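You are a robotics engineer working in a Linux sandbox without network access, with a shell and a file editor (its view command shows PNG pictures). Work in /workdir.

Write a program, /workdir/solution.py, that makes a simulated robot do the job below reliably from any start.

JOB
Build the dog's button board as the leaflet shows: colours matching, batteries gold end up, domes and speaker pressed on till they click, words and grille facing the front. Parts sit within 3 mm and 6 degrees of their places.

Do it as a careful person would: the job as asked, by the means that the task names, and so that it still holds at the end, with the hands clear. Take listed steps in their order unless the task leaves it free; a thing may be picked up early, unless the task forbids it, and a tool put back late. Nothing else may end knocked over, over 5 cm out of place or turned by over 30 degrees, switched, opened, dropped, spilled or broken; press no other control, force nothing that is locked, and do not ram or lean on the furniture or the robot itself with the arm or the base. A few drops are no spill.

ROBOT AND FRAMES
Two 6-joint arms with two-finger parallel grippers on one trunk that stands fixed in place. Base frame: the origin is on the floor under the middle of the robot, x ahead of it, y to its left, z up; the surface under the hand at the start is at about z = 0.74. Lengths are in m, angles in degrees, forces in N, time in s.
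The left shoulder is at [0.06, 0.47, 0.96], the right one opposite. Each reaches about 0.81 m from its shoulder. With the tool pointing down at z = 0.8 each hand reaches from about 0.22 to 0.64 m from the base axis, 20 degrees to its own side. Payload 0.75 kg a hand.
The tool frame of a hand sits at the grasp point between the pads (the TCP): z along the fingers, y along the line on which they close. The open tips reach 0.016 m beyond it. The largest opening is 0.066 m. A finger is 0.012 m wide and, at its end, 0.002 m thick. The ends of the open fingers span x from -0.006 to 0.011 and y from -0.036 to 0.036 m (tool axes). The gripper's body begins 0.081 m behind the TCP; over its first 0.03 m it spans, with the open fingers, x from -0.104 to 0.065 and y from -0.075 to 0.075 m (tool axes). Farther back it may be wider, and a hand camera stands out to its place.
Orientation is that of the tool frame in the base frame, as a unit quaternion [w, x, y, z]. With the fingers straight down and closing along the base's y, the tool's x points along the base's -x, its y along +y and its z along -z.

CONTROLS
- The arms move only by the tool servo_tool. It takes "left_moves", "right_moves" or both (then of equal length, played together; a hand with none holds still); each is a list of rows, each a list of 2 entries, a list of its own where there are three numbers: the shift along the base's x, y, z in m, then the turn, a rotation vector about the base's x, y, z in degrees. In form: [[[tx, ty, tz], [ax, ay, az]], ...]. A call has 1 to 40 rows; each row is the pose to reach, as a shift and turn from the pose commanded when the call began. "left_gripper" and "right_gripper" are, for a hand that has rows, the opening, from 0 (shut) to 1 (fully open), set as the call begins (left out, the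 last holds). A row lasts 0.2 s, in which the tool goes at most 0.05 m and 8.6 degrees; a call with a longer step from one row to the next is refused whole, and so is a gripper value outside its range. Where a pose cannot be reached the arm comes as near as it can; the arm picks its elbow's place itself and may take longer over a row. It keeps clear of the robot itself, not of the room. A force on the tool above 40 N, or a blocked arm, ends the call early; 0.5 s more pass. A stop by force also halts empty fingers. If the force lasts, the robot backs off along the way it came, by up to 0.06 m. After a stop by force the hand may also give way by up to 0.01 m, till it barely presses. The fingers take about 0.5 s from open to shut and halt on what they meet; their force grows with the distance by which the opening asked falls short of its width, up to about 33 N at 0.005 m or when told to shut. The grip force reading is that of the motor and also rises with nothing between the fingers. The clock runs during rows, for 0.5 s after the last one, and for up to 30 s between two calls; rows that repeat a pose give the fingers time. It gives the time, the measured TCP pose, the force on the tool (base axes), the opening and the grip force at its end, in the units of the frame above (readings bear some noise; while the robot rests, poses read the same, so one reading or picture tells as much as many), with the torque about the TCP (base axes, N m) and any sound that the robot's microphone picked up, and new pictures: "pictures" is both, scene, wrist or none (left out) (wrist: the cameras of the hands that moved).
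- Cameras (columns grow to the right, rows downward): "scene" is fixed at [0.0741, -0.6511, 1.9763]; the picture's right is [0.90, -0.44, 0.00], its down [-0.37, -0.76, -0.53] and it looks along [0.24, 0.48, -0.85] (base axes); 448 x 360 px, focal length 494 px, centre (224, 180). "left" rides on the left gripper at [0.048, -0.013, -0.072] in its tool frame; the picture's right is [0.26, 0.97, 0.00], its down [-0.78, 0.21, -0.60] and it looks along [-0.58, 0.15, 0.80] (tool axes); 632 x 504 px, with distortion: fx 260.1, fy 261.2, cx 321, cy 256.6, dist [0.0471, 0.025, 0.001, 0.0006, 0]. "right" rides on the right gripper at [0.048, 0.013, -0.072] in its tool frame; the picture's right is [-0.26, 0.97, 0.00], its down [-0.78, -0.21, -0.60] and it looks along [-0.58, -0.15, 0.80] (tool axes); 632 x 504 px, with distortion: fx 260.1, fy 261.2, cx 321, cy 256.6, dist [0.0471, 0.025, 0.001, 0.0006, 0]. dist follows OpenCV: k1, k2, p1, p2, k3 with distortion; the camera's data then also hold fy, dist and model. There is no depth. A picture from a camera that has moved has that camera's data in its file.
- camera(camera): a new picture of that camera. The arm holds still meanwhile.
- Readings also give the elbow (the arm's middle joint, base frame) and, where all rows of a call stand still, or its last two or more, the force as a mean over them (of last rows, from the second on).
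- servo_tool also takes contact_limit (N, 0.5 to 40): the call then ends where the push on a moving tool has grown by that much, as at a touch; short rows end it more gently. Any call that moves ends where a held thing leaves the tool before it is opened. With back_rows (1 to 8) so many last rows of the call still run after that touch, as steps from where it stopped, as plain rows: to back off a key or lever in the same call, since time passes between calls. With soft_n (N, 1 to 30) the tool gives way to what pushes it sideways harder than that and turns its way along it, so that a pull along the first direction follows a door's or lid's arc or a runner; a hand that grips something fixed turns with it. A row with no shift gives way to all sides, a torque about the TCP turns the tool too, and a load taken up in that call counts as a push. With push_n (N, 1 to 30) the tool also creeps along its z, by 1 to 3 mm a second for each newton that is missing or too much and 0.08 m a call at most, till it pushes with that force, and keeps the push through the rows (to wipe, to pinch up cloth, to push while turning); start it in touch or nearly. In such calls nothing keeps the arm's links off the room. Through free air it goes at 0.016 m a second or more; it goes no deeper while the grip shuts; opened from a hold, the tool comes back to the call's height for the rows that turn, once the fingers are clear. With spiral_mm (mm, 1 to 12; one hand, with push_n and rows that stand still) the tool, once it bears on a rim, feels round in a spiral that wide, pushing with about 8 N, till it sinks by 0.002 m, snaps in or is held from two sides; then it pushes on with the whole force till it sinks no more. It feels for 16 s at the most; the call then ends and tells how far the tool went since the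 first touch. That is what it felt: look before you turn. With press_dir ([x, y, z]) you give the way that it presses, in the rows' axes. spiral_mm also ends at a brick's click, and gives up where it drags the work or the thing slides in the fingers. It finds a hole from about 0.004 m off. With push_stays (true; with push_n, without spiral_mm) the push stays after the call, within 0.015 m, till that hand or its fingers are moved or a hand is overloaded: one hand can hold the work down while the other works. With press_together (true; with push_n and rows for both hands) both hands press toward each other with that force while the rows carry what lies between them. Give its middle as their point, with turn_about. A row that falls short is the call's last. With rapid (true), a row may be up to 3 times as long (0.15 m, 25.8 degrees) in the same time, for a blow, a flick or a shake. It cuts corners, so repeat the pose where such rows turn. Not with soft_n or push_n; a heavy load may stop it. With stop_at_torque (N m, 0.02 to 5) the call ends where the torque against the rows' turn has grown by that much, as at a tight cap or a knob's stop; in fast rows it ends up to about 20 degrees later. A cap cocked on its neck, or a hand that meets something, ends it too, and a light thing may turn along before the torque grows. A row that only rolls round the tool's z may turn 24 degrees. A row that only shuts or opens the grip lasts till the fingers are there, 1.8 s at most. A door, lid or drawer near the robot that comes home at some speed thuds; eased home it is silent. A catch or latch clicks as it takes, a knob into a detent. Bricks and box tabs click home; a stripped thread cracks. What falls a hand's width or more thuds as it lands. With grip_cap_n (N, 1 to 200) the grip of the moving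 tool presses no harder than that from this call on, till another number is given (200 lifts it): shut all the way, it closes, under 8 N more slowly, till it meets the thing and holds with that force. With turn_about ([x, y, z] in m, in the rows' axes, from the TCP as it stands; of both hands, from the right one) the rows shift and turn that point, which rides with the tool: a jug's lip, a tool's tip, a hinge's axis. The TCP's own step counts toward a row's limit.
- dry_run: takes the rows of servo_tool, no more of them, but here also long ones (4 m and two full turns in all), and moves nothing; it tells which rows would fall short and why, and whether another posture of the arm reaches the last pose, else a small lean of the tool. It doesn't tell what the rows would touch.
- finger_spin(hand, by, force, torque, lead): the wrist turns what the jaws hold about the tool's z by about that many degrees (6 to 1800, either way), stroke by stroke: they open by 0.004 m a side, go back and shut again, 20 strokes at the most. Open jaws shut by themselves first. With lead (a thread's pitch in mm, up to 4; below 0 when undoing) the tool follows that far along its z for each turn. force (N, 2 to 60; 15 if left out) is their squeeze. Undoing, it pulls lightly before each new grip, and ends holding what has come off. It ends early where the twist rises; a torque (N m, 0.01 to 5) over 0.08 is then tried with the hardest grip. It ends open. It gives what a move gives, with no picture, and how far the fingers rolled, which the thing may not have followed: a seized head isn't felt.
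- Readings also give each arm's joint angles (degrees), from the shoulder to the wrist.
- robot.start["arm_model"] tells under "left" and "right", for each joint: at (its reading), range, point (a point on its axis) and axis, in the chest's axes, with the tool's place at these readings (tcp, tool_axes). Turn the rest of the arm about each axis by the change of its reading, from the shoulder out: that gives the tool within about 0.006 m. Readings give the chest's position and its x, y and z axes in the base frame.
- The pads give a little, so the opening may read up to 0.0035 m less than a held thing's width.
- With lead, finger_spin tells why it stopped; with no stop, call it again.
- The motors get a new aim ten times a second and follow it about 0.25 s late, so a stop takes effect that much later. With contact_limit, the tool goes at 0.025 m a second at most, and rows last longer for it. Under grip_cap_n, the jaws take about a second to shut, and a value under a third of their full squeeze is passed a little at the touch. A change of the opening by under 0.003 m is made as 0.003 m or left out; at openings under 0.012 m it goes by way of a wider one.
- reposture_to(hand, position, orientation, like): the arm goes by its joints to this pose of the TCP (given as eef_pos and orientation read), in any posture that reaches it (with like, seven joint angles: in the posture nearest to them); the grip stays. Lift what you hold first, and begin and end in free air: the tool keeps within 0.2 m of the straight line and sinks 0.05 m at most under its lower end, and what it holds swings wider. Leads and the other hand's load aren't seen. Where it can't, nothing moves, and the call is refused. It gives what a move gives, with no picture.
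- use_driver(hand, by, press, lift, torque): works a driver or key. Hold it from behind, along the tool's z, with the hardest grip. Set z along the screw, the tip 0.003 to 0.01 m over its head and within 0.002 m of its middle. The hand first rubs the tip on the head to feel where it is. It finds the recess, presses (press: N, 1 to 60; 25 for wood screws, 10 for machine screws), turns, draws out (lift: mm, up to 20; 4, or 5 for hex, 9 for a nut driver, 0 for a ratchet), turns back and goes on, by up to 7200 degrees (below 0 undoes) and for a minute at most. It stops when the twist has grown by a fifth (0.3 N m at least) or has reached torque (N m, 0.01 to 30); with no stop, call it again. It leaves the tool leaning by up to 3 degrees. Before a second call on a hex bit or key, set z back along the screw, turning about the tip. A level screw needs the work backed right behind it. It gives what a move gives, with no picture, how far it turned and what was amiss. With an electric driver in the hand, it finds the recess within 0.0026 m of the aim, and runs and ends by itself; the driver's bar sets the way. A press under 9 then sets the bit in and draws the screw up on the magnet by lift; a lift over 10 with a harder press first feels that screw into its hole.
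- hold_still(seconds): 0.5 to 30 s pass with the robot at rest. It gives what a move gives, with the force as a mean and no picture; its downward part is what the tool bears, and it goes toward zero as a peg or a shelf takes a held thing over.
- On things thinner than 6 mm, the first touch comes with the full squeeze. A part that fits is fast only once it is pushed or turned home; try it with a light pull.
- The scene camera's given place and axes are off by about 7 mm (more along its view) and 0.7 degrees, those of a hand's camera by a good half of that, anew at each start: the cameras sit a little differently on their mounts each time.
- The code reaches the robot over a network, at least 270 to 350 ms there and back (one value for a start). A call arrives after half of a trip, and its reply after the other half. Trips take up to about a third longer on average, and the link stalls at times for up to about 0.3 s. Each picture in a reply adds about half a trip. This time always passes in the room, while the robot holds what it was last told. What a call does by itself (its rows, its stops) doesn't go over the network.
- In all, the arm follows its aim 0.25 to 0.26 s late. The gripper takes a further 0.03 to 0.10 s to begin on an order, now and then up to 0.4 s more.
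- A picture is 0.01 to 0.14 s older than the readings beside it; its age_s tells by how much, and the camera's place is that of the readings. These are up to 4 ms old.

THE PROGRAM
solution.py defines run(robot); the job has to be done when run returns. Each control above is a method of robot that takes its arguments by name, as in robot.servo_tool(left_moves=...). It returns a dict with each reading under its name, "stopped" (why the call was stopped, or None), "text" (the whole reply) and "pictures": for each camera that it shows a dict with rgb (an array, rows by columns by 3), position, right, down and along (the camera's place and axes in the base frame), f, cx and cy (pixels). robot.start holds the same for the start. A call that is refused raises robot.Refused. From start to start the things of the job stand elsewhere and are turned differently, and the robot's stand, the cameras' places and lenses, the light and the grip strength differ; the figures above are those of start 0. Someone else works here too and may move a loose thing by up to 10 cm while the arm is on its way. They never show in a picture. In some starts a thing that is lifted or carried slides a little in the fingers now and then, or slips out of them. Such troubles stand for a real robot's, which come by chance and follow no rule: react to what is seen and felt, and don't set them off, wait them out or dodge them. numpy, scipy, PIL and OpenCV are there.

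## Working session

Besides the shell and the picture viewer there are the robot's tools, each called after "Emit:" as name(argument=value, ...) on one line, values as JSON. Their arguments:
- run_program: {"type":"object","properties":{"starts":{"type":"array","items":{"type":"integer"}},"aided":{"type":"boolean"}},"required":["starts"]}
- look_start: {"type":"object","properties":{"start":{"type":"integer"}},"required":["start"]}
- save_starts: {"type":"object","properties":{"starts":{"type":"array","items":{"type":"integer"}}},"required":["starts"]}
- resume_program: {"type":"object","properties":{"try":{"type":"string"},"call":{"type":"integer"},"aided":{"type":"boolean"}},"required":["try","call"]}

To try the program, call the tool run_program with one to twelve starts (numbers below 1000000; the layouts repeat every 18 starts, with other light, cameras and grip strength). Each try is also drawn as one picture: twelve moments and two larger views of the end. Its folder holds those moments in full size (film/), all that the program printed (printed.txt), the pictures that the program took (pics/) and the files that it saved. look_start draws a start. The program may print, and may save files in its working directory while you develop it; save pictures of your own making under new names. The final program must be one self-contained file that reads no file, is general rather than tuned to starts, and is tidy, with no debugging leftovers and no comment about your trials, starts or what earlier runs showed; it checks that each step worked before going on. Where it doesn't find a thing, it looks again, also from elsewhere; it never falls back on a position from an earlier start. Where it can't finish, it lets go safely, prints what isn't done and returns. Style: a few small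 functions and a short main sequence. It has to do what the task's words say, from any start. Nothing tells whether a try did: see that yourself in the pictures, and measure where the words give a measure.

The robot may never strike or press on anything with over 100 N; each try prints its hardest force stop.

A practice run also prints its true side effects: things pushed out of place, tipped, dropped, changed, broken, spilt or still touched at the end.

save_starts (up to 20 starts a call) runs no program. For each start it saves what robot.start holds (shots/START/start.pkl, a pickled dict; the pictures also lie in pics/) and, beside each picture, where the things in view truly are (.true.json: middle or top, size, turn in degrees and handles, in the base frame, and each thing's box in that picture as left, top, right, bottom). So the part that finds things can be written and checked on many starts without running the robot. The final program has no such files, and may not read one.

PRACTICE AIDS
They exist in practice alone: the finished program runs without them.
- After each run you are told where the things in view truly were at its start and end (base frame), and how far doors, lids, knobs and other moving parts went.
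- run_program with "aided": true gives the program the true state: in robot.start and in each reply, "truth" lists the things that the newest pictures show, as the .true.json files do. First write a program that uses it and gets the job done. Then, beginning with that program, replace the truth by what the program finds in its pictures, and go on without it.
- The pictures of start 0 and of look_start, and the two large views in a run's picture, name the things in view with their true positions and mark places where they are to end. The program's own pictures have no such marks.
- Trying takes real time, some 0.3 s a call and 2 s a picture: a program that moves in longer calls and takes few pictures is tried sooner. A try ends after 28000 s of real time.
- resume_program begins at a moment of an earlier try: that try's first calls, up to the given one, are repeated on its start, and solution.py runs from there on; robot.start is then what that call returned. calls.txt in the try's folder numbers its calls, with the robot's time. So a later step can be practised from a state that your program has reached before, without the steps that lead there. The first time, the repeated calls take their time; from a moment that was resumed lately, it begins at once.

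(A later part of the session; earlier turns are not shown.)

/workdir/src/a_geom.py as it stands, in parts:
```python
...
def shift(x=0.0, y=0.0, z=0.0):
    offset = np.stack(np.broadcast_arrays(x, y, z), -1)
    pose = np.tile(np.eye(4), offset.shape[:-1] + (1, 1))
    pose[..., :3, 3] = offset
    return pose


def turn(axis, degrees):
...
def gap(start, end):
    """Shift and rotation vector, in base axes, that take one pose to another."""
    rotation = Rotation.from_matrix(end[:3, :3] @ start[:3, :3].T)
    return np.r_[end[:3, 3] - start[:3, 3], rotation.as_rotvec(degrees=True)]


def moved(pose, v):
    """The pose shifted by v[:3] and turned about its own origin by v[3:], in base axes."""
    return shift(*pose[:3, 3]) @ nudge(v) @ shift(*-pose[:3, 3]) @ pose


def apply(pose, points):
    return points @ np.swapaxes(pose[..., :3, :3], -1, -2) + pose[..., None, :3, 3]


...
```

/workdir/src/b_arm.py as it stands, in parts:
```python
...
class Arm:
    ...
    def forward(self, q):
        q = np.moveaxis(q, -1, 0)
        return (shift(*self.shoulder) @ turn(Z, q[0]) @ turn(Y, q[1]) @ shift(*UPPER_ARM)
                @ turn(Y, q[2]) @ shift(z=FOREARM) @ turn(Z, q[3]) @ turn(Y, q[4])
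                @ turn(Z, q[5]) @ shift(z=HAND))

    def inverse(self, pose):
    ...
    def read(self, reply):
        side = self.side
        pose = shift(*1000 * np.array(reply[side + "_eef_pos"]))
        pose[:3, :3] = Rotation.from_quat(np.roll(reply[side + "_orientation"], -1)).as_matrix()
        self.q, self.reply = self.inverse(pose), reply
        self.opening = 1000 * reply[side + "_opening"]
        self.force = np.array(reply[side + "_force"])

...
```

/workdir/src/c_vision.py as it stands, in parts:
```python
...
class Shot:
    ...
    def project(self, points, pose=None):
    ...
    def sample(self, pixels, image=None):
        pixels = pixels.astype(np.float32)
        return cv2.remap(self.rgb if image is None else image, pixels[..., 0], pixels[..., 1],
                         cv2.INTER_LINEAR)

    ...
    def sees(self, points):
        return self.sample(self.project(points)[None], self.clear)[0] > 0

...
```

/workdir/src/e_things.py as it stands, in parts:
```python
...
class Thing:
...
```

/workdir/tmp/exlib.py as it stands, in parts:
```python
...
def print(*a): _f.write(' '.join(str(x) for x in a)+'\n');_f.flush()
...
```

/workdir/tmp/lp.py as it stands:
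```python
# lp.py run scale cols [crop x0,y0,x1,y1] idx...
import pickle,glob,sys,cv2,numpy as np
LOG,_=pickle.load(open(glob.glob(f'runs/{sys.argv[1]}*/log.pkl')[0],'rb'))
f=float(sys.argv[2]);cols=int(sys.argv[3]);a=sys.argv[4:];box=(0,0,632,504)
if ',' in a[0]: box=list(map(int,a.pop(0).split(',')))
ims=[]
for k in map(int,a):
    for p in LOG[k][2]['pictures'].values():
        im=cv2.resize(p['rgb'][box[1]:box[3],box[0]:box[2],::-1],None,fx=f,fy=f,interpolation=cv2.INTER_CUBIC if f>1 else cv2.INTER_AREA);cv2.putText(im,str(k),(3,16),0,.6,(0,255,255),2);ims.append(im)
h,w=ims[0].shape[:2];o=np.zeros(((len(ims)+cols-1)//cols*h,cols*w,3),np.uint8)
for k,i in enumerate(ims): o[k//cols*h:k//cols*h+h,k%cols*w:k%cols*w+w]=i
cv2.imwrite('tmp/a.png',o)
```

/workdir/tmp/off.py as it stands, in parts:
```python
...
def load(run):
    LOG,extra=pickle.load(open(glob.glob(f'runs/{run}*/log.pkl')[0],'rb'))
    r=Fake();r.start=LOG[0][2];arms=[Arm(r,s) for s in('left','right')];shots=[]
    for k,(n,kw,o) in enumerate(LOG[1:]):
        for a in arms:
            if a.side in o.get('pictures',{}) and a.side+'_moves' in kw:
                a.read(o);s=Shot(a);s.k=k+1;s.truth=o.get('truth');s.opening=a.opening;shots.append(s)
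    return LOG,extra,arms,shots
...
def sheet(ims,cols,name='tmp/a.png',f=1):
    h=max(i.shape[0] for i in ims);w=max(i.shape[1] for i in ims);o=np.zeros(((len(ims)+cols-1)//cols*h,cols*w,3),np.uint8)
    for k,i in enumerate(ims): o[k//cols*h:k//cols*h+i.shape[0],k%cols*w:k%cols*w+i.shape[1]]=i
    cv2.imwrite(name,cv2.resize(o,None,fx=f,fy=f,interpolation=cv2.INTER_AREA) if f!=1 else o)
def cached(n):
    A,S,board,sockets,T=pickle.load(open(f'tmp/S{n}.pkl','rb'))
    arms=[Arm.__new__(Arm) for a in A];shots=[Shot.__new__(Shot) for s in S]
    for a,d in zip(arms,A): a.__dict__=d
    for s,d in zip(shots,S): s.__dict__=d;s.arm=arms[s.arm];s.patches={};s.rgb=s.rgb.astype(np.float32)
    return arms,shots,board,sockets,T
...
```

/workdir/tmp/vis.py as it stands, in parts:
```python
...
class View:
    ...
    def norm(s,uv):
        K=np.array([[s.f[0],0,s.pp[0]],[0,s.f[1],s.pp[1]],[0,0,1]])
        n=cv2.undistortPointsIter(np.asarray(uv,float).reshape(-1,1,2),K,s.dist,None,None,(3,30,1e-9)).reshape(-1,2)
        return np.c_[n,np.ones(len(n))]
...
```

```bash
cd /workdir; ls runs/011_start7 runs/011_start7/film | head -50; cat runs/011_start7/dbg.txt | cut -c1-230 | head -120
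```

```text
runs/011_start7:
calls.txt
dbg.txt
film
film.png
log.pkl
pics
printed.txt
solution.py

runs/011_start7/film:
00_0s.png
01_27s.png
02_45s.png
03_72s.png
04_97s.png
05_120s.png
06_176s.png
07_217s.png
08_277s.png
09_355s.png
10_419s.png
11_498s.png
[6, 6, 6, 1] [519.3 137.3 739.7   0.    0.   -0.2]
purple base left True 1.7 from [455.8 322.  750.5] to [460.9  57.9 779.2] tilt 0.0 [-45.2  58.   48.8  -0.7  73.2  -3.8]
   look [1.] [-0.1  0.1  0.   0.   0.   0. ]
   hover    77 miss [-0.9  1.5 -2.4  0.2  0.4  0.1] F [-5.7  1.3  0.6] open 66.0  []
   near     78 miss [-0.8 -0.3  0.5  0.   0.1 -0. ] F [ 2.1 -1.1  1.9] open 66.0  []
   at       79 miss [-1.1 -0.9 -0.3 -0.1 -0.1 -0.3] F [ 0.5 -0.3  2.2] open 66.0  []
   shut     80 miss [-1.2 -0.8 -1.4 -0.1 -0.1 -0.3] F [ 2.8 -2.1  1.9] open 52.0  []
   inhand 82 [0.9] [-0.5 -0.2  0.1  0.8 -1.   0. ] open 52.0
   inhand 84 [0.9] [ 0.9  0.1  2.4 -0.1  3.7  0. ] open 52.0
   hover    84 miss [-0.9  0.1 -5.   2.8  3.3  0.1] F [-3.3  4.7 -0.3] open 52.0  []
   near     85 miss [-0.3  1.7 -4.6  0.3  0.1 -0. ] F [11.1 -9.4 -2.6] open 52.0  []
   near     86 miss [ 0.5 -0.4  3.  -0.2 -0.4 -0. ] F [-7.9  8.4  0.5] open 52.0  []
   land     87 miss [ 0.1 -1.1  7.3 -0.2 -0.2 -0. ] F [-2.   2.3 -0.4] open 52.0 stopped in row 3 (left hand): the force on the tool changed by as much as was asked; the commanded pose now lies on the row's line, as far along as t
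   spiral   88 miss [ 1.2 -2.2 -4.2 -0.3 -1.3  0.3] F [10.2 -5.9  8.8] open 52.0  ['the left tool went since the first touch: [0.0007, -0.0013, -0.0051]']
   open     89 miss [ 0.5 -1.6 -4.1 -0.2 -1.3  0.8] F [ 9.5 -1.1  8.7] open 65.1  []
   after 92 [0.8] [-0.4 -1.6  1.   0.3  0.4 -0. ] (array([460.,  60., 761.]), [-50.0]) (array([520., 139., 749.]), [-90.0])
orange base left True 1.7 from [385.6 477.9 750.5] to [461.2 135.9 779.2] tilt 0.0 [-39.2  46.   72.7  -0.7  61.3   2.2]
   look [1.] [0.  0.1 0.  0.  0.  0. ]
   hover    94 miss [-3.6  0.3  0.3  0.1  0.  -0. ] F [-1.9  0.2 -1.9] open 66.0  []
   near     95 miss [-2.4 -0.1 -3.4 -0.1  0.8 -0.1] F [-2.6  0.   2.4] open 66.0  []
   at       96 miss [-0.5 -0.  -0.4 -0.1  0.4  0. ] F [-1.9  0.8  3.5] open 66.0  []
   shut     97 miss [ 1.8  0.1 -0.2 -0.  -0.1  0.1] F [-3.9  0.8  0.7] open 52.4  []
   inhand 99 [1.] [-1.6  0.1 -1.   0.9  2.2 -0. ] open 52.4
   inhand 101 [0.7] [-0.1 -0.1  0.3 -0.3 -3.  -0. ] open 52.4
   hover    101 miss [-1.6  1.5  0.5 -1.4 -2.2  0.1] F [-7.4  6.7  0.9] open 52.4  []
   near     102 miss [-2.3 -0.1 -3.9 -0.   0.  -0.2] F [-9.3  5.5  0.2] open 52.4  []
   near     103 miss [-0.3  1.  -0.3  0.   0.2  0. ] F [-7.2  5.8  1.2] open 52.4  []
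   land     104 miss [-0.1  0.   5.8 -0.1  0.2  0. ] F [-1.7 -0.5 -1.2] open 52.4 stopped in row 3 (left hand): the force on the tool changed by as much as was asked; the commanded pose now lies on the row's line, as far along as 
   spiral   105 miss [ 2.3 -1.1 -1.8  0.4  2.3  0.4] F [-16.    9.5   9.9] open 52.2  ['the left tool went since the first touch: [0.0012, 0.0006, -0.0051]']
   open     106 miss [ 4.5 -0.9 -3.3  0.6  2.   0.6] F [-6.4  3.4  6.8] open 65.8  []
   after 109 [0.8] [ 1.  -0.3  1.2 -0.   0.6  0. ] (array([461., 140., 761.]), [149.0]) (array([520., 139., 749.]), [-90.0])
red base left True 1.7 from [565.6 327.6 750.5] to [539.7 213.9 779.2] tilt 0.0 [-27.5  50.4  64.   -0.8  65.6   4. ]
   look [1.] [-0.5  0.1  0.   0.   0.   0. ]
   hover    111 miss [-2.4  1.1 -4.3  0.1  0.6 -0.1] F [-5.7  0.9  0.3] open 66.0  []
   near     112 miss [0.3 0.2 0.4 0.  0.1 0.1] F [-1.2 -0.4  2.5] open 66.0  []
   at       113 miss [ 0.7  0.2  1.2 -0.  -0.2  0.1] F [ 2.7 -0.6  2.4] open 66.0  []
   shut     114 miss [ 0.9  0.1  0.8 -0.  -0.3  0.1] F [ 3.7 -0.4  3.1] open 52.2  []
   inhand 116 [0.9] [-0.4  0.1 -0.4  0.3 -0.8 -0. ] open 52.2
   inhand 118 [] [ 0. -0.  0. -0. -0.  0.] open 0.0
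   hover    118 miss [-1.7  0.1 -1.7  0.5  0.5  0.2] F [-0.7  0.6 -0.9] open 0.0  []
   near     119 miss [ 1.3 -0.3  6.9 -0.4 -0.5  0.2] F [ 2.  -1.6  2. ] open 0.0  []
   near     120 miss [-0.5  2.4 -0.6 -0.1 -0.1  0.2] F [-6.   4.3  1.6] open 0.0  []
   land     121 miss [-0.7  1.8  7.8  0.1  0.2  0.1] F [ 2.7 -0.5 -0.6] open 0.0 stopped in row 2 (left hand): the force on the tool changed by as much as was asked; the commanded pose now lies on the row's line, as far along as t
   spiral   122 miss [-1.6  1.6 -0.3 -1.1 -2.  -0.1] F [-5.9  3.5  2.4] open 0.0 stopped in row 3 (left hand): it sank and bears again, or is held from two sides; the commanded pose is now the measured one ['the left tool went sin
   open     123 miss [-1.4  1.5 -0.1 -1.1 -2.  -0.1] F [ 2.9 -1.3  1.4] open 0.0  []
   after 126 [0.] [0. 0. 0. 0. 0. 0.] (array([538., 217., 806.]), [-70.0]) (array([520., 141., 749.]), [-89.0])
gold battery left True 1.7 from [304.9  12.5 753.7] to [461.2 135.9 793.7] tilt 0.0 [-39.2  44.6  72.4  -0.7  63.1   2.2]
   look [0.] [0. 0. 0. 0. 0. 0.]
   hover    128 miss [-1.1  4.4 -4.5  0.5  0.2 -0. ] F [-2.6  4.8 -0.8] open 0.0  []
   near     129 miss [ 0.6 -2.6  5.2  0.1 -0.  -0.2] F [-3.1  8.1  6.5] open 0.0  []
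   at       130 miss [ 2.7 -8.8 19.1 -2.1 -0.9  0. ] F [ 1.1 -1.  26.8] open 0.0  []
   shut     131 miss [ 2.8 -9.4 19.3 -2.4 -1.   0.2] F [-2.1  1.6 18.9] open 0.0  []
   inhand 133 [0.] [0. 0. 0. 0. 0. 0.] open 0.0
   inhand 135 [0.] [ 0.  0.  0. -0.  0. -0.] open 0.0
   hover    135 miss [-2.9  1.  -2.   0.4  0.4 -0. ] F [-2.1 -0.5 -0.1] open 0.0  []
   near     136 miss [ 0.6 -0.7  0.2  0.2 -0.2 -0.1] F [ 1.1 -2.2  1.1] open 0.0  []
   near     137 miss [ 0.2  1.   0.5 -0.3 -0.1 -0.1] F [ 2.3 -1.1  1.6] open 0.0  []
   land     138 miss [-1.1  2.  -1.7  0.3  0.8  0.3] F [ 3.8 -2.6 -0.7] open 0.0 stopped in row 4 (left hand): the force on the tool changed by as much as was asked; the commanded pose now lies on the row's line, as far along as t
   push     139 miss [  5.6  -2.7 -11.5  -1.3  -1.3   0.1] F [-1.   0.3 19.6] open 0.7  []
   open     140 miss [  5.6  -2.9 -11.3  -1.3  -1.3   0.2] F [-1.5  0.6 17.2] open 0.7  []
   after 143 [0.] [0. 0. 0. 0. 0. 0.] (array([393., 153., 748.]), [87.0]) (array([520., 141., 749.]), [-89.0])
gold battery left True 1.7 from [346.4 180.9 756.8] to [460.9  57.9 793.7] tilt 0.0 [-45.2  56.8  48.3  -0.7  74.9  -3.8]
   look [0.] [0. 0. 0. 0. 0. 0.]
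   hover    145 miss [-2.1  1.3 -2.1  0.3  0.2  0. ] F [ 0.  -0.1 -1.7] open 1.2  []
   near     146 miss [ 0.9 -1.1  7.8 -0.2  0.1 -0.1] F [-3.9  2.1 19.1] open 1.4  []
   at       147 miss [ 8.  -8.5 20.8 -2.3 -2.2 -0.1] F [-1.8  0.2 15.2] open 0.7 stopped in row 4 (left hand): the force on the tool passed its limit at 53 N (the readings are from after the stop); the commanded pose is now the me
   shut     148 miss [ 5.2 -5.7 20.9 -1.6 -1.2 -0.2] F [-2.2  1.2 -2.9] open 0.7  []
   inhand 150 [0.] [0. 0. 0. 0. 0. 0.] open 0.7
   inhand 152 [0.] [-0.  0.  0.  0. -0. -0.] open 0.7
   hover    152 miss [ 6.3 -8.6 17.  -1.8 -1.7 -0.1] F [ 3.4 -4.   0.7] open 0.7  []
   near     153 miss [ 5.1 -5.3 12.2 -1.6 -1.4 -0.1] F [ 2.1 -2.7  2.9] open 0.7  []
   near     154 miss [-0.5  1.3  0.4 -0.   0.  -0. ] F [ 2.2 -2.   3.1] open 0.7  []
   land     155 miss [ 0.1  0.6 -3.3 -0.   0.   0. ] F [ 0.4 -0.8  2.4] open 0.7  []
   push     156 miss [  3.7  -2.5 -26.2  -1.   -0.8  -0.1] F [-1.5  2.6 19.7] open 0.7  []
   open     157 miss [ -1.7 -10.  -25.2  -1.7  -0.9  -0.5] F [-9.1  5.4 11.6] open 29.4  []
   after 160 [0.] [0. 0. 0. 0. 0. 0.] (array([391.,  84., 753.]), [-166.0]) (array([520., 141., 749.]), [-89.0])
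gold battery left True 1.7 from [372.1 319.5 752.9] to [539.7 213.9 793.7] tilt 0.0 [-27.5  49.   63.7  -0.8  67.3   4. ]
   look [0.9] [0.1 0.1 0.  0.  0.  0. ]
   hover    162 miss [-2.5  1.3 -3.4  0.3  0.6  0.2] F [ 1.3 -0.1  0. ] open 65.8  []
   near     163 miss [-0.1  0.2  1.8 -0.2 -0.3 -0.1] F [ 2.6 -0.1  2.5] open 29.9  []
   at       164 miss [-2.   0.9 -1.1  0.3  0.5 -0.1] F [-3.6  0.8  2.4] open 29.9  []
   shut     165 miss [-0.9  0.5 -1.1  0.2  0.4 -0.1] F [-1.2  0.9  0.5] open 14.0  []
   inhand 167 [0.9] [ 0.3 -0.2 -0.8  1.4  3.8 -0. ] open 14.0
   inhand 169 [1.] [ 0.3  0.7  0.3 -1.1  0.6  0.1] open 14.0
   hover    169 miss [-2.1  2.5 -4.3  1.7  0.3  0.4] F [-6.3  4.2 -1. ] open 14.0  []
   near     170 miss [ 1.1 -1.3  2.8 -0.2  0.  -0.2] F [ 1.9 -1.7  2.8] open 14.0  []
   near     171 miss [ 0.1  0.2 -0.3  0.   0.1 -0.1] F [ 2.5 -1.4  3. ] open 14.0  []
   land     172 miss [-0.4  0.7 -2.9  0.1  0.1 -0. ] F [-0.4 -0.2  2.6] open 14.0  []
   push     173 miss [ 5.  -1.9 -6.7 -0.7 -1.6 -0.1] F [-3.4  3.  17.4] open 14.3  []
   open     174 miss [  2.9  -0.8 -16.1  -0.4  -1.   -0.1] F [-3.3  1.7  1.4] open 29.2  []
   after 177 [0.7] [ 1.7 -1.4 -5.1  0.8  4.4 -0. ] (array([542., 216., 764.]), [4.0]) (array([520., 141., 749.]), [-89.0])
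purple dome right True 2.6 from [596.5 -50.1 751. ] to [456.8  55.7 792.2] tilt 30.0 [ 50.8  55.3  57.3  10.2  36.6 -14.6]
   look [1.] [-0.5 -0.4  0.   0.   0.   0. ]
   hover    180 miss [-0.  -1.8  1.  -0.7  0.5 -0. ] F [-9.2 -7.4  0.1] open 66.0  []
   near     181 miss [ 0.4 -0.4 -0.6 -0.1  0.1  0.1] F [2.4 2.6 2. ] open 66.0  []
   at       182 miss [-1.8 -0.8 -2.1 -0.2  0.3  0.2] F [-3.5 -3.2  2.4] open 66.0  []
   shut     183 miss [-1.1 -0.9 -3.3 -0.2  0.1  0. ] F [1.3 0.7 0.9] open 52.2  []
   inhand 185 [] [-0.  0.  0.  0.  0. -0.] open 52.2
   inhand 187 [0.9] [-1.4  0.6  0.1  0.2 -0.7 -0.1] open 52.2
   hover    187 miss [-2.  -0.6 -7.1 -0.7 -0.1  0.1] F [-0.3  0.2 -1.9] open 52.2  []
   near     188 miss [ 1.7 -0.9  4.6 -0.  -0.1 -0.1] F [-0.1 -0.6  2.6] open 52.2  []
   near     189 miss [ 1.8 -0.2  1.2  0.2 -0.3 -0.3] F [1.2 2.  1.9] open 52.2  []
   land     190 miss [-0.3 -1.   1.1 -0.2  0.2  0.1] F [-1.9 -0.1  1.2] open 52.2 stopped in row 3 (right hand): the force on the tool changed by as much as was asked; the commanded pose now lies on the row's line, as far along as
   push     191 miss [ 2.2  1.6  0.4  0.7 -0.4  0.1] F [-15.5 -19.6  18.9] open 52.2  []
   open     192 miss [ 2.   1.9 -9.1  0.8 -0.4  0.3] F [-3.8 -3.6  4.7] open 66.0  []
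   after 195 [0.6] [ 0.7  0.1  1.6 -2.1  2.2  0. ] (array([415., -53., 751.]), [-89.0]) (array([520., 141., 749.]), [-89.0])
orange dome left True 3.9 from [510.9 -39.1 751. ] to [453.9 138.4 791.8] tilt 35.0 [-47.3  33.2 104.1  57.1  24.5 -85.9]
   look [0.9] [-0.4  0.1  0.   0.   0.   0. ]
   hover    198 miss [-0.8 -0.2 -3.3  0.7  0.9 -0.2] F [ 2.5 -3.2  0.2] open 66.0  []
   near     199 miss [-0.4  0.9  0.2  0.2  0.2  0. ] F [-1.3  0.2  2.6] open 66.0  []
   at       200 miss [-0.  -0.2 -0.2 -0.2 -0.1 -0.2] F [-6.   8.2  3.1] open 66.0  []
   shut     201 miss [ 0.8 -1.4  0.7 -0.5 -0.5  0.1] F [-0.9  1.9  0.7] open 52.2  []
   inhand 203 [1.] [-1.2  0.2  0.5  0.6 -0.8 -0.4] open 52.2
   inhand 205 [] [ 0.  0.  0.  0. -0.  0.] open 52.2
   hover    205 miss [-2.4  0.4 -3.5  0.3  0.8 -0. ] F [-0.6 -1.4  0.7] open 52.2  []
   near     206 miss [ 0.3 -0.2 -0.3  0.1  0.2  0.1] F [-0.1 -1.5  2.5] open 52.2  []
   near     207 miss [ 0.6 -0.9  0.1  0.   0.1 -0.4] F [ 0.9 -2.8  3.3] open 52.2  []
   land     208 miss [ 0.7 -0.1  0.8 -0.3 -0.1  0.2] F [-1.7  2.8  2.2] open 52.2 stopped in row 3 (left hand): the force on the tool changed by as much as was asked; the commanded pose now lies on the row's line, as far along as 
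   push     209 miss [ 4.6 -2.7 -0.8 -1.1 -1.8  0.1] F [-12.7   9.4  18.4] open 52.2  []
   open     210 miss [ 3.  -3.6 -6.  -1.5 -1.3  0.2] F [-2.   2.1  1.6] open 66.0  []
```

View /workdir/start0/pics/000_scene.png

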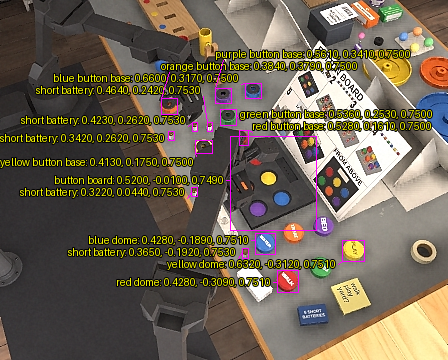

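```bash
cd /workdir; sed -n '86,92p;104,108p;188,193p;206,211p' runs/011_start7/calls.txt | cut -c1-200; python3 - <<'E'
exec(open('tmp/off.py').read())
LOG,_,arms,shots=load('011_start7')
print(LOG[88][2]['text'])
print(LOG[209][2]['text'][:900])
# reconstruct commands where known
def jac(a,q):
    P=a.forward(q);return np.array([gap(P,a.forward(q+0.01*np.eye(6)[k]))*100 for k in range(6)]).T  # mm/deg, deg/deg
rows=[]
cmd={'left':None,'right':None}
for k,(n,kw,o) in enumerate(LOG[1:],1):
    if n=='reposture_to':
        P=shift(*1000*np.array(kw['position']));P[:3,:3]=Rotation.from_quat(np.roll(kw['orientation'],-1)).as_matrix();cmd[kw['hand']]=P
    if n=='servo_tool':
        for a in arms:
            if a.side+'_moves' in kw:
                if o['stopped'] or 'push_n' in kw: cmd[a.side]=None
                if cmd[a.side] is not None:
                    r=kw[a.side+'_moves'][-1];cmd[a.side]=moved(cmd[a.side],np.r_[np.array(r[0])*1000,r[1]])
                    a.read(o);J=jac(a,a.q);W=np.r_[a.force,o[a.side+'_moment']]
                    tau=(J[:3].T@W[:3]/1000*57.3+J[3:].T@W[3:])
                    rows.append(np.r_[k,a.inverse(cmd[a.side])-a.q,tau,norm(a.force)])
R=np.array(rows);np.set_printoptions(precision=2)
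for j in range(6):
    d,t=R[:,1+j],R[:,7+j];A=np.c_[d,np.ones(len(d))];c=np.linalg.lstsq(A,t,rcond=None)[0]
    print(j+1,'Nm/deg',c,'Nm/rad',round(c[0]*57.3),'res',(t-A@c).std().round(2),'sd',t.std().round(2))
print(R[R[:,-1]>12])
E
```

```text
86 195.9 s servo_tool
87 197.7 s servo_tool
88 216.6 s servo_tool
89 218.1 s servo_tool
90 220.0 s servo_tool
91 221.1 s reposture_to
92 222.2 s servo_tool
104 244.2 s servo_tool
105 262.7 s servo_tool
106 264.2 s servo_tool
107 266.0 s servo_tool
108 267.1 s reposture_to
188 421.5 s servo_tool
189 423.0 s servo_tool
190 424.7 s servo_tool
191 427.2 s servo_tool
192 428.6 s servo_tool
193 430.5 s servo_tool
206 456.8 s servo_tool
207 458.1 s servo_tool
208 460.1 s servo_tool
209 462.6 s servo_tool
210 464.0 s servo_tool
211 465.9 s servo_tool
clock: 216.6
left_eef_pos: [0.4619, 0.0601, 0.7753]
left_orientation: [0.034, 0.351, 0.936, -0.006]
left_force: [10.2, -5.9, 8.8]
left_mean force: [-2.47, 2.66, 10.03]
left_moment: [0.05, 0.35, -0.02]
left_opening: 0.052
left_gripper_force: 33.1
left_joint angles: [45.9, 55.4, 0.0, 55.5, -1.1, 65.4, 5.3]
left_elbow: [0.2551, 0.2679, 1.0812]
right_eef_pos: [0.3291, -0.4645, 1.0319]
right_orientation: [0.011, -0.01, 0.999, 0.031]
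right_force: [-0.3, -0.9, -0.2]
right_mean force: [-0.51, -0.25, -0.51]
right_moment: [0.03, -0.05, -0.01]
right_opening: 0.066
right_gripper_force: 0.1
right_joint angles: [-1.4, -17.5, 0.0, 113.7, 3.6, 82.6, -3.0]
right_elbow: [0.0271, -0.4692, 1.2641]
left joints allow a turn about the tool's z of: [180.0, -170.0]
the left tool went since the first touch: [0.0007, -0.0013, -0.0051]
chest position: [-0.0, -0.0002, 0.96]
chest axes: [[1.0, 0.0, 0.0001], [0.0, 1.0, 0.0], [-0.0001, 0.0, 1.0]]
clock: 462.6
left_eef_pos: [0.4606, 0.1409, 0.7899]
left_orientation: [0.313, 0.086, 0.946, -0.025]
left_force: [-12.7, 9.4, 18.4]
left_mean force: [-12.21, 8.6, 15.72]
left_moment: [0.43, -0.19, 0.14]
left_opening: 0.0522
left_gripper_force: 32.8
left_joint angles: [47.5, 34.4, 0.0, 103.6, -62.9, 24.2, 91.8]
left_elbow: [0.208, 0.309, 1.1742]
right_eef_pos: [0.3324, -0.4585, 1.0327]
right_orientation: [0.023, -0.013, 0.999, 0.04]
right_force: [-1.4, -0.4, -1.4]
right_mean force: [-0.68, -0.32, -1.0]
right_moment: [0.04, -0.1, 0.04]
right_opening: 0.066
right_gripper_force: 0.0
right_joint angles: [-1.0, -17.7, 0.0, 113.9, 4.7, 81.4, -3.1]
right_elbow: [0.0259, -0.4691, 1.264]
left joints allow a turn about the tool's z of: [270.0, -80.0]
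chest position: [-0.0004, -0.0001, 0.96]
chest axes: [[1.0, 0.0, 0.0006], [0.0, 1.0, -0.0001], [-0.0006, 0.0001, 1.0]]
heard: snap
stops so far: 1, the
1 Nm/deg [-0.86 -0.05] Nm/rad -49 res 0.39 sd 0.41
2 Nm/deg [-0.73 -0.67] Nm/rad -42 res 1.6 sd 1.74
3 Nm/deg [-1.55  0.11] Nm/rad -89 res 1.74 sd 1.97
4 Nm/deg [-0.   -0.01] Nm/rad 0 res 0.13 sd 0.13
5 Nm/deg [0.17 0.43] Nm/rad 10 res 1.26 sd 1.27
6 Nm/deg [ 0.01 -0.  ] Nm/rad 0 res 0.03 sd 0.03
[[  6.     0.14  -0.86  -0.02  -0.21  -0.22  -0.3    0.01   1.69   3.33   0.08   2.26  -0.01  12.68]
 [ 14.    -0.15  -0.13  -1.23  -0.01   0.67  -0.16   0.2    1.57   3.28  -0.04   2.07   0.04  13.34]
 [ 38.     0.17  -0.75  -0.2    0.08  -0.12   0.14   0.29   1.31   3.13  -0.05   2.6   -0.01  14.94]
 [ 43.    -0.13  -0.28  -1.4    0.07   0.88  -0.02  -0.27   1.86   3.45   0.03   2.79  -0.01  15.01]
 [ 44.    -0.04  -0.97   0.06  -0.01  -0.41   0.05  -0.54   2.3    3.78  -0.05   2.98   0.05  15.96]
 [ 47.    -0.14  -0.36  -1.02   0.16   0.16  -0.37  -0.07   1.57   3.04   0.03   2.79  -0.01  16.36]
 [ 49.     0.17  -2.68  -0.12   0.3    0.38  -0.01  -0.48  -0.61  -3.14  -0.25  -2.92  -0.02  13.79]
 [ 51.    -0.24  -0.09  -1.59   0.52   0.31  -0.35   0.82   1.06   2.91  -0.13   2.52   0.02  13.15]
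 [ 58.    -0.02  -1.2   -0.27   0.04  -0.07  -0.01   0.72   1.47   2.66   0.12   2.3    0.    13.24]
 [ 59.    -0.14  -2.73  -0.09  -0.37  -0.13   0.12   0.32  -1.04  -3.33   0.04  -2.62   0.01  13.87]
 [ 62.    -0.21  -0.92  -0.05   0.07  -0.14  -0.2    0.57   1.98   3.1   -0.12   2.07  -0.01  13.81]
 [ 69.     0.21  -0.98   0.16  -0.04  -0.43  -0.07   0.29   1.89   3.35  -0.09   2.7   -0.01  15.69]
 [ 73.    -0.03  -0.57  -0.15  -0.13   0.01  -0.25   0.35   1.41   2.81   0.18   2.02   0.03  12.77]
 [ 74.     0.06  -1.36   0.98  -0.09  -0.95  -0.18   0.15   1.62   3.12   0.14   2.27  -0.01  14.16]
 [ 83.    -0.11  -0.86   0.04   0.31  -0.45   0.14  -0.02   2.15   3.97  -0.07   2.96   0.01  15.84]
 [ 85.    -0.16  -3.12   0.24   0.17  -0.3   -0.01   0.77  -0.75  -3.34   0.22  -2.69  -0.03  14.78]
 [130.     0.09   1.52   1.03  -0.02  -1.    -0.17   0.25 -13.69  -7.13   0.14   0.22   0.01  26.84]
 [131.     0.11   1.03   0.66   0.13  -0.52  -0.01  -0.57  -9.27  -4.07  -0.18   0.65  -0.01  19.08]
 [146.     0.05   0.75   0.4    0.26  -1.3   -0.19  -0.55  -6.73  -2.13  -0.19   1.26   0.02  19.61]
 [160.     0.03  -0.95  -0.25   0.01  -0.14   0.13   0.3    1.43   3.03   0.18   2.26  -0.02  12.2 ]
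 [179.     0.2   -0.62  -0.3    0.23  -0.86  -0.01  -0.08   1.44   3.04  -0.08   2.09  -0.04  13.54]
 [186.    -0.06  -3.45   0.74   1.15  -1.    -0.95  -0.55   0.35  -2.09  -0.08  -1.71  -0.02  12.62]
 [197.    -0.1   -1.4    0.88   0.96  -1.21  -0.61   0.46   0.94   2.85  -0.21   2.03  -0.05  13.81]
 [202.     0.04  -3.71   0.87   0.35  -0.38  -0.07  -0.84   0.59  -1.9    0.03  -1.88   0.01  12.87]
 [214.    -0.12  -0.61  -0.58  -0.27  -0.65   0.34  -1.3    0.04   2.01  -0.06   1.8    0.02  12.18]
 [216.     0.    -0.53  -0.58  -0.84  -0.54   0.74  -1.18  -0.32   1.95   0.01   1.84   0.05  13.73]]
```

```bash
cd /workdir; python3 tmp/lp.py 011_start7 1.0 2 82 92 109 195
```

```text
(no output)
```

View /workdir/tmp/a.png

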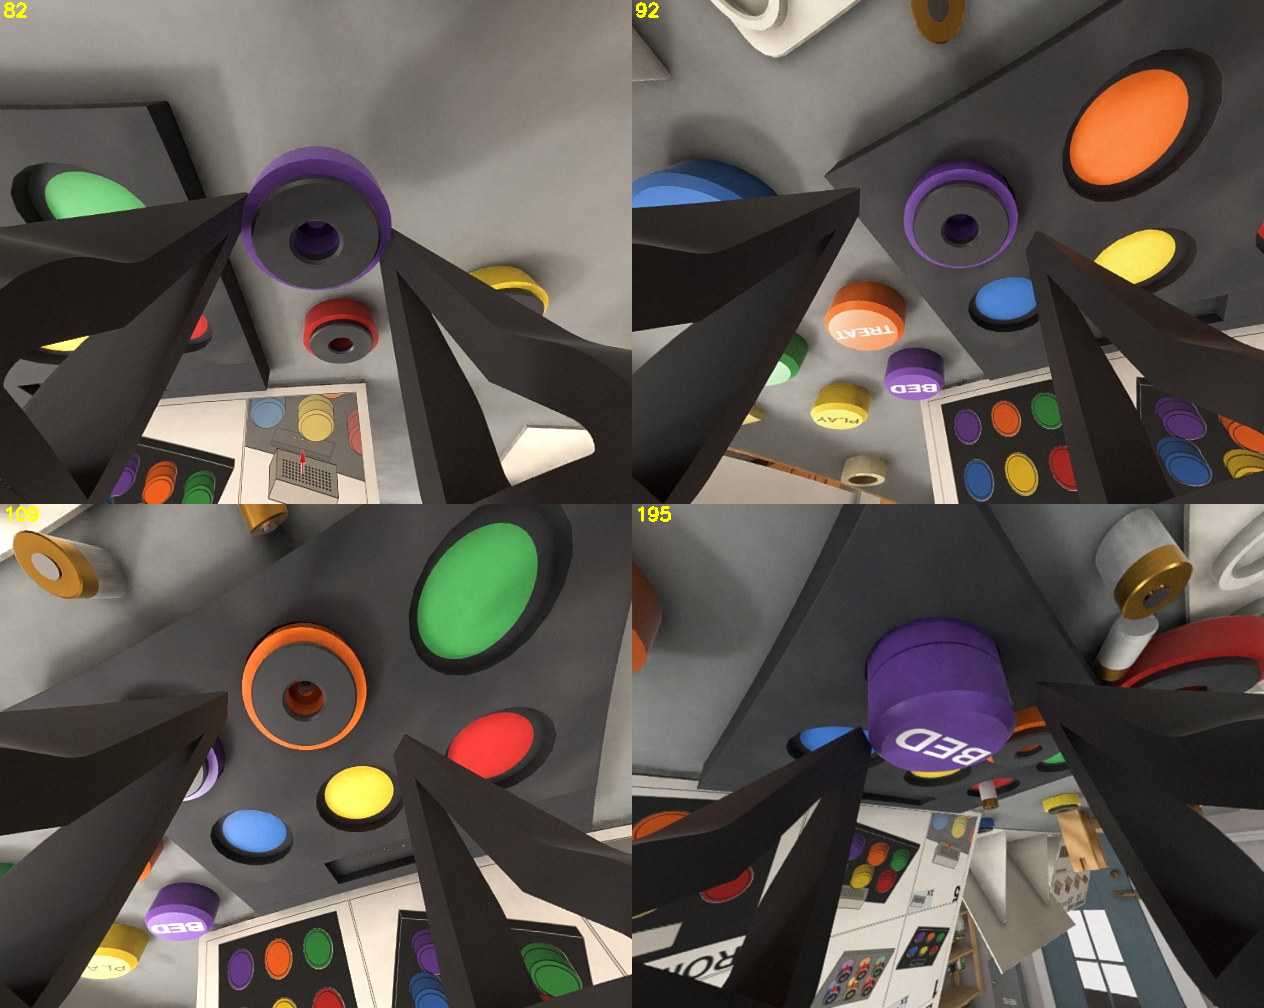

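```bash
cd /workdir; df -h . | tail -1; du -sh runs/011_start7/*; ls runs/011_start7/pics | head -12; ls runs/011_start7/pics | tail -4; cat tmp/t6.py; echo ------; cat tmp/t8.py; echo -----; cat tmp/t16.py; echo -----; cat tmp/t17.py
```

```text
/dev/vda        252G  5.4G   76G   7% /
8.0K	runs/011_start7/calls.txt
16K	runs/011_start7/dbg.txt
3.1M	runs/011_start7/film
1.5M	runs/011_start7/film.png
69M	runs/011_start7/log.pkl
32M	runs/011_start7/pics
0	runs/011_start7/printed.txt
52K	runs/011_start7/solution.py
000_left.json
000_left.png
000_right.json
000_right.png
000_scene.json
000_scene.png
006_left.json
006_left.png
009_left.json
009_left.png
011_left.json
011_left.png
260_left.json
260_left.png
269_left.json
269_left.png
exec(open('tmp/off.py').read())
for run in sys.argv[1:]:
    LOG,M,arms,shots=load(run+'/../'+run);n=run[9:]
    for s in shots:
        got=spot_board(s)
        if got:break
    board,sockets=got;t0=time.time()
    for w in (40,8): board=calibrate(arms,shots,board,sockets,[],w)
    t1=time.time();th=detect(shots);t2=time.time()
    board=calibrate(arms,shots,board,sockets,[t for t in th if t.kind in('base','dome')],6);t3=time.time()
    T={}
    for s in shots:
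        for t in s.truth or []: T[(t['name'],tuple(t['centre']))]=t
    print(run,len(shots),[sum(t.kind==k for t in th) for k in SOLIDS],np.diff([t0,t1,t2,t3]),gap(np.eye(4),board)[[0,1,5]],[t['centre'] for t in T.values() if t['name']=='button board'],[(t['centre'],t['size'],t.get('yaw_deg')) for t in T.values() if 'speak' in t['name']])
    for s in shots: s.rgb=s.rgb.astype(np.float16)
    for a in arms: a.robot=None;a.reply=None
    pickle.dump(([a.__dict__ for a in arms],[{**s.__dict__,'arm':arms.index(s.arm)} for s in shots],board,sockets,list(T.values())),open(f'tmp/S{n}.pkl','wb'))
    pickle.dump([t.__dict__ for t in th],open(f'tmp/T{n}.pkl','wb'))
------
exec(open('tmp/off.py').read())
ims=[]
for n in map(int,sys.argv[1:]):
    arms,shots,board,sockets,T=cached(n)
    for s in shots: s.blank(s.clear,apply(board,LEAFLET))
    tb=np.array([t['centre'] for t in T if t['name']=='button board'][0])*1000
    t0=time.time();th=detect(shots);print(n,[sum(t.kind==k for t in th) for k in SOLIDS],'time',round(time.time()-t0,1))
    for t in th:
        m=t.middle;c=[(np.array(x['centre'])*1000-tb*[1,1,0]+board[:3,3]*[1,1,0],x) for x in T if t.kind in x['name'] and (t.kind=='battery' or t.colour in x['name'])]
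        d,x=min(((m-p,x) for p,x in c),key=lambda e:norm(e[0])) if c else (None,None)
        if t.kind=='speaker' or d is not None and norm(d)>6:print('  ',str(t).ljust(14),m.round(),'err',d,(fit(t,shots,t.freedom,3)*10).astype(int),'' if t.upright else bearing(t.pose[:3,2]))
        if t.kind=='dome':
            ok=read_word(t,shots);print('   ',t,ok,round(bearing(t.pose[:3,0]),1),x and [v+90 for k,v in x.items() if 'yaw' in k or 'turn' in k],np.array(t.dbg[:2]).round(2)*100 if ok else '')
            if ok: ims.append(cv2.cvtColor((t.dbg[2]*255).astype(np.uint8),cv2.COLOR_GRAY2BGR));del t.dbg
    pickle.dump([t.__dict__ for t in th],open(f'tmp/T{n}.pkl','wb'))
sheet(ims,12,f'tmp/w{n}.png')
-----
exec(open('tmp/off.py').read())
ims=[]
for n in map(int,sys.argv[1:]):
    arms,shots,board,sockets,T=cached(n);t0=time.time()
    leaf=find_leaflet(shots,board);print(n,gap(np.eye(4),inv(board)@leaf),time.time()-t0)
    for s in shots: s.blank(s.clear,apply(leaf,LEAFLET))
    th=detect(shots);t0=time.time()
    for t in th:
        if t.kind=='dome': read_word(t,shots);t.__dict__.pop('dbg',0)
    bare,H=find_clutter(shots,board,leaf,th);print([sum(t.kind==k for t in th) for k in SOLIDS],time.time()-t0)
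    pickle.dump(([t.__dict__ for t in th],leaf,bare,H),open(f'tmp/W{n}.pkl','wb'))
    H=np.maximum(H,fixtures(board,leaf))
    im=cv2.applyColorMap(np.clip((H-740)*2.2+30,0,255).astype(np.uint8),cv2.COLORMAP_JET);im[bare&(H==740)]=128
    for t in th: cv2.polylines(im,[cv2.convexHull(((t.solid[:,1::-1]-GRID[0,0,::-1])/2).astype(np.int32))],True,(255,255,255))
    ims.append(im[::-1,::-1].copy())
sheet(ims,2,f'tmp/h{n}.png')
-----
exec(open('tmp/off.py').read())
class B:
    def terrain(s,*w):
        H=s.heights.copy()
        for t in s.things:
            if t not in w: raise_to(H,t.solid)
        return Terrain(H)
SEAT={'base':0,'battery':6,'dome':16}
def goals(b,t):
    if t.kind=='speaker':
        L=np.array([0,4,7,10,12]);return b.board@shift(78.15-14,0,14)@turn(Y,-L)@shift(14),(L>0)+L/4
    S=[b.sockets[t.colour]] if t.kind!='battery' else [s for s in b.sockets.values() if not any(o.kind=='battery' and o.fitted and norm((o.pose[:3,3]-apply(b.board,s)[0])[:2])<10 for o in b.things)]
    Y_=[0] if t.kind=='dome' else range(0,360,10)
    return np.array([b.board@shift(*s)@shift(z=SEAT[t.kind]+3)@turn(Z,y) for s in S for y in Y_]),0
def desc(a,T):
    q=a.joints(T);az=bearing(-T[:3,1]);az=bearing(T[:3,1])-90
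    tilt=np.degrees(np.arctan2(T[:2,2]@[np.cos(np.radians(az)),np.sin(np.radians(az))],-T[2,2]))
    return f'({T[0,3]:.0f},{T[1,3]:.0f}) az{wrap(az):.0f} t{tilt:.0f} J3 {q[2]:.0f}'
for n in map(int,sys.argv[1:]):
    b=B();b.arms,shots,b.board,b.sockets,T=cached(n);del shots
    th,leaf,b.bare,H=pickle.load(open(f'tmp/W{n}.pkl','rb'));b.things=[Thing(**t) for t in th];b.heights=np.maximum(H,fixtures(b.board,leaf))
    print('==',n);t00=time.time();cnt=0
    for kind in SOLIDS:
        cur=None
        for it in range(16):
            loose=[t for t in b.things if t.kind==kind and not t.fitted]
            if not loose: break
            t0=time.time()
            ms=[(plan(b,t,*goals(b,t)),t) for t in loose];m,t=max(ms,key=lambda e:(e[1] is cur,e[0].cost) if e[0].cost<np.inf else (-1,0));cur=t
            if m.cost==np.inf: 
                print('STUCK',[(str(t),t.middle) for t in loose])
                t=loose[0];P,W=grips(t.kind);te=b.terrain(t);f=lambda pl:np.isfinite(efforts(b.arms,te,pl,P,W)).sum(2)
                print(' pick',f(t.pose[None]),'goal',f(goals(b,t)[0]).max(0))
                for sp in []and free_spots(b.bare,te.heights,48 if t.kind=='speaker' else RADIUS[t.kind]+2,b.arms): print('  ',sp,f(resting(t.kind,UPRIGHT,*sp)[None]))
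                break
            cnt+=1
            if m.cost>5 or not m.final or kind=='speaker':print(str(t).ljust(14),m.arm.side[0],desc(m.arm,t.pose@m.grip),'->',desc(m.arm,m.target@m.grip),'FINAL' if m.final else 'stage',round(m.cost,1),f'{time.time()-t0:.1f}s',m.target[2,:3] if kind=='speaker' else '')
            t.pose=shift(z=-3*m.final)@m.target;t.fitted=m.final
    print('moves',cnt,time.time()-t00)
```

```bash
cd /workdir; cat > tmp/t20.py <<'E'
exec(open('tmp/off.py').read())
ims=[]
for n in (1,4,7,9,10,12,17):
    arms,shots,board,sockets,T=cached(n)
    t=[Thing(**t) for t in pickle.load(open(f'tmp/T{n}.pkl','rb')) if t['kind']=='speaker'][0]
    row=[]
    for yaw in (0,180):
        P=t.pose@turn(Z,yaw);best=[]
        for s in shots:
            eye=apply(inv(P),s.pose[:3,3])[0]-[-14,0,23]
            if eye[0]<0 and s.sees(t.solid).all(): best.append((-eye[0]/norm(eye)**3,s,-eye[0]/norm(eye),norm(eye)))
        best.sort(key=lambda e:-e[0])
        for k in range(2):
            im=np.zeros((174,300,3),np.uint8)
            if k<len(best):
                s=best[k][1];zz,yy=np.meshgrid(np.linspace(52,-6,174),np.linspace(50,-50,300),indexing='ij')
                pts=np.dstack([np.full(zz.shape,-14.),yy,zz]);im=np.clip(s.sample(s.project(apply(P,pts.reshape(-1,3))).reshape(174,300,2))*100,0,255).astype(np.uint8)[:,:,::-1].copy()
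                cv2.putText(im,f'{n} {yaw} c{best[k][2]:.2f} d{best[k][3]:.0f} /{len(best)}',(3,14),0,.5,(0,255,255),1)
            ims.append(im)
sheet(ims,4)
E
python3 tmp/t20.py
```

```text
Traceback (most recent call last):
  File "/workdir/tmp/t20.py", line 5, in <module>
    t=[Thing(**t) for t in pickle.load(open(f'tmp/T{n}.pkl','rb')) if t['kind']=='speaker'][0]
      ~~~~~~~~~~~~~~~~~~~~~~~~~~~~~~~~~~~~~~~~~~~~~~~~~~~~~~~~~~~~~~~~~~~~~~~~~~~~~~~~~~~~~^^^
IndexError: list index out of range
```

View /workdir/tmp/a.png

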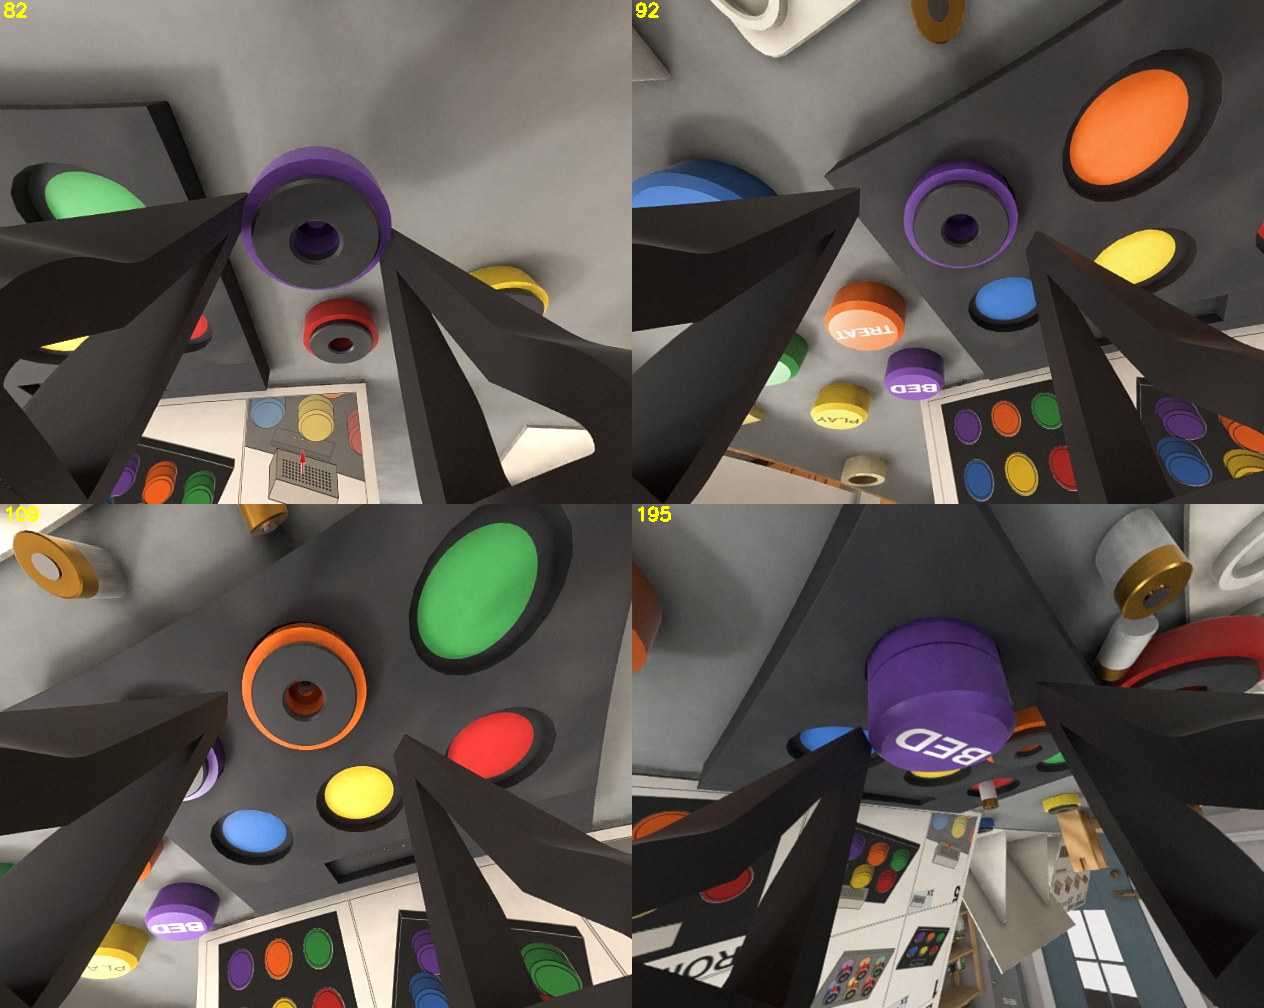

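```bash
cd /workdir; sed -i "s|t=\[Thing(\*\*t) for t in pickle.load(open(f'tmp/T{n}.pkl','rb')) if t\['kind'\]=='speaker'\]\[0\]|t=[Thing(**t) for t in pickle.load(open(f'tmp/W{n}.pkl','rb'))[0] if t['kind']=='speaker']\n    if not t: print('none',n);continue\n    t=t[0]|" tmp/t20.py; python3 tmp/t20.py && echo ok
```

```text
none 7
ok
```

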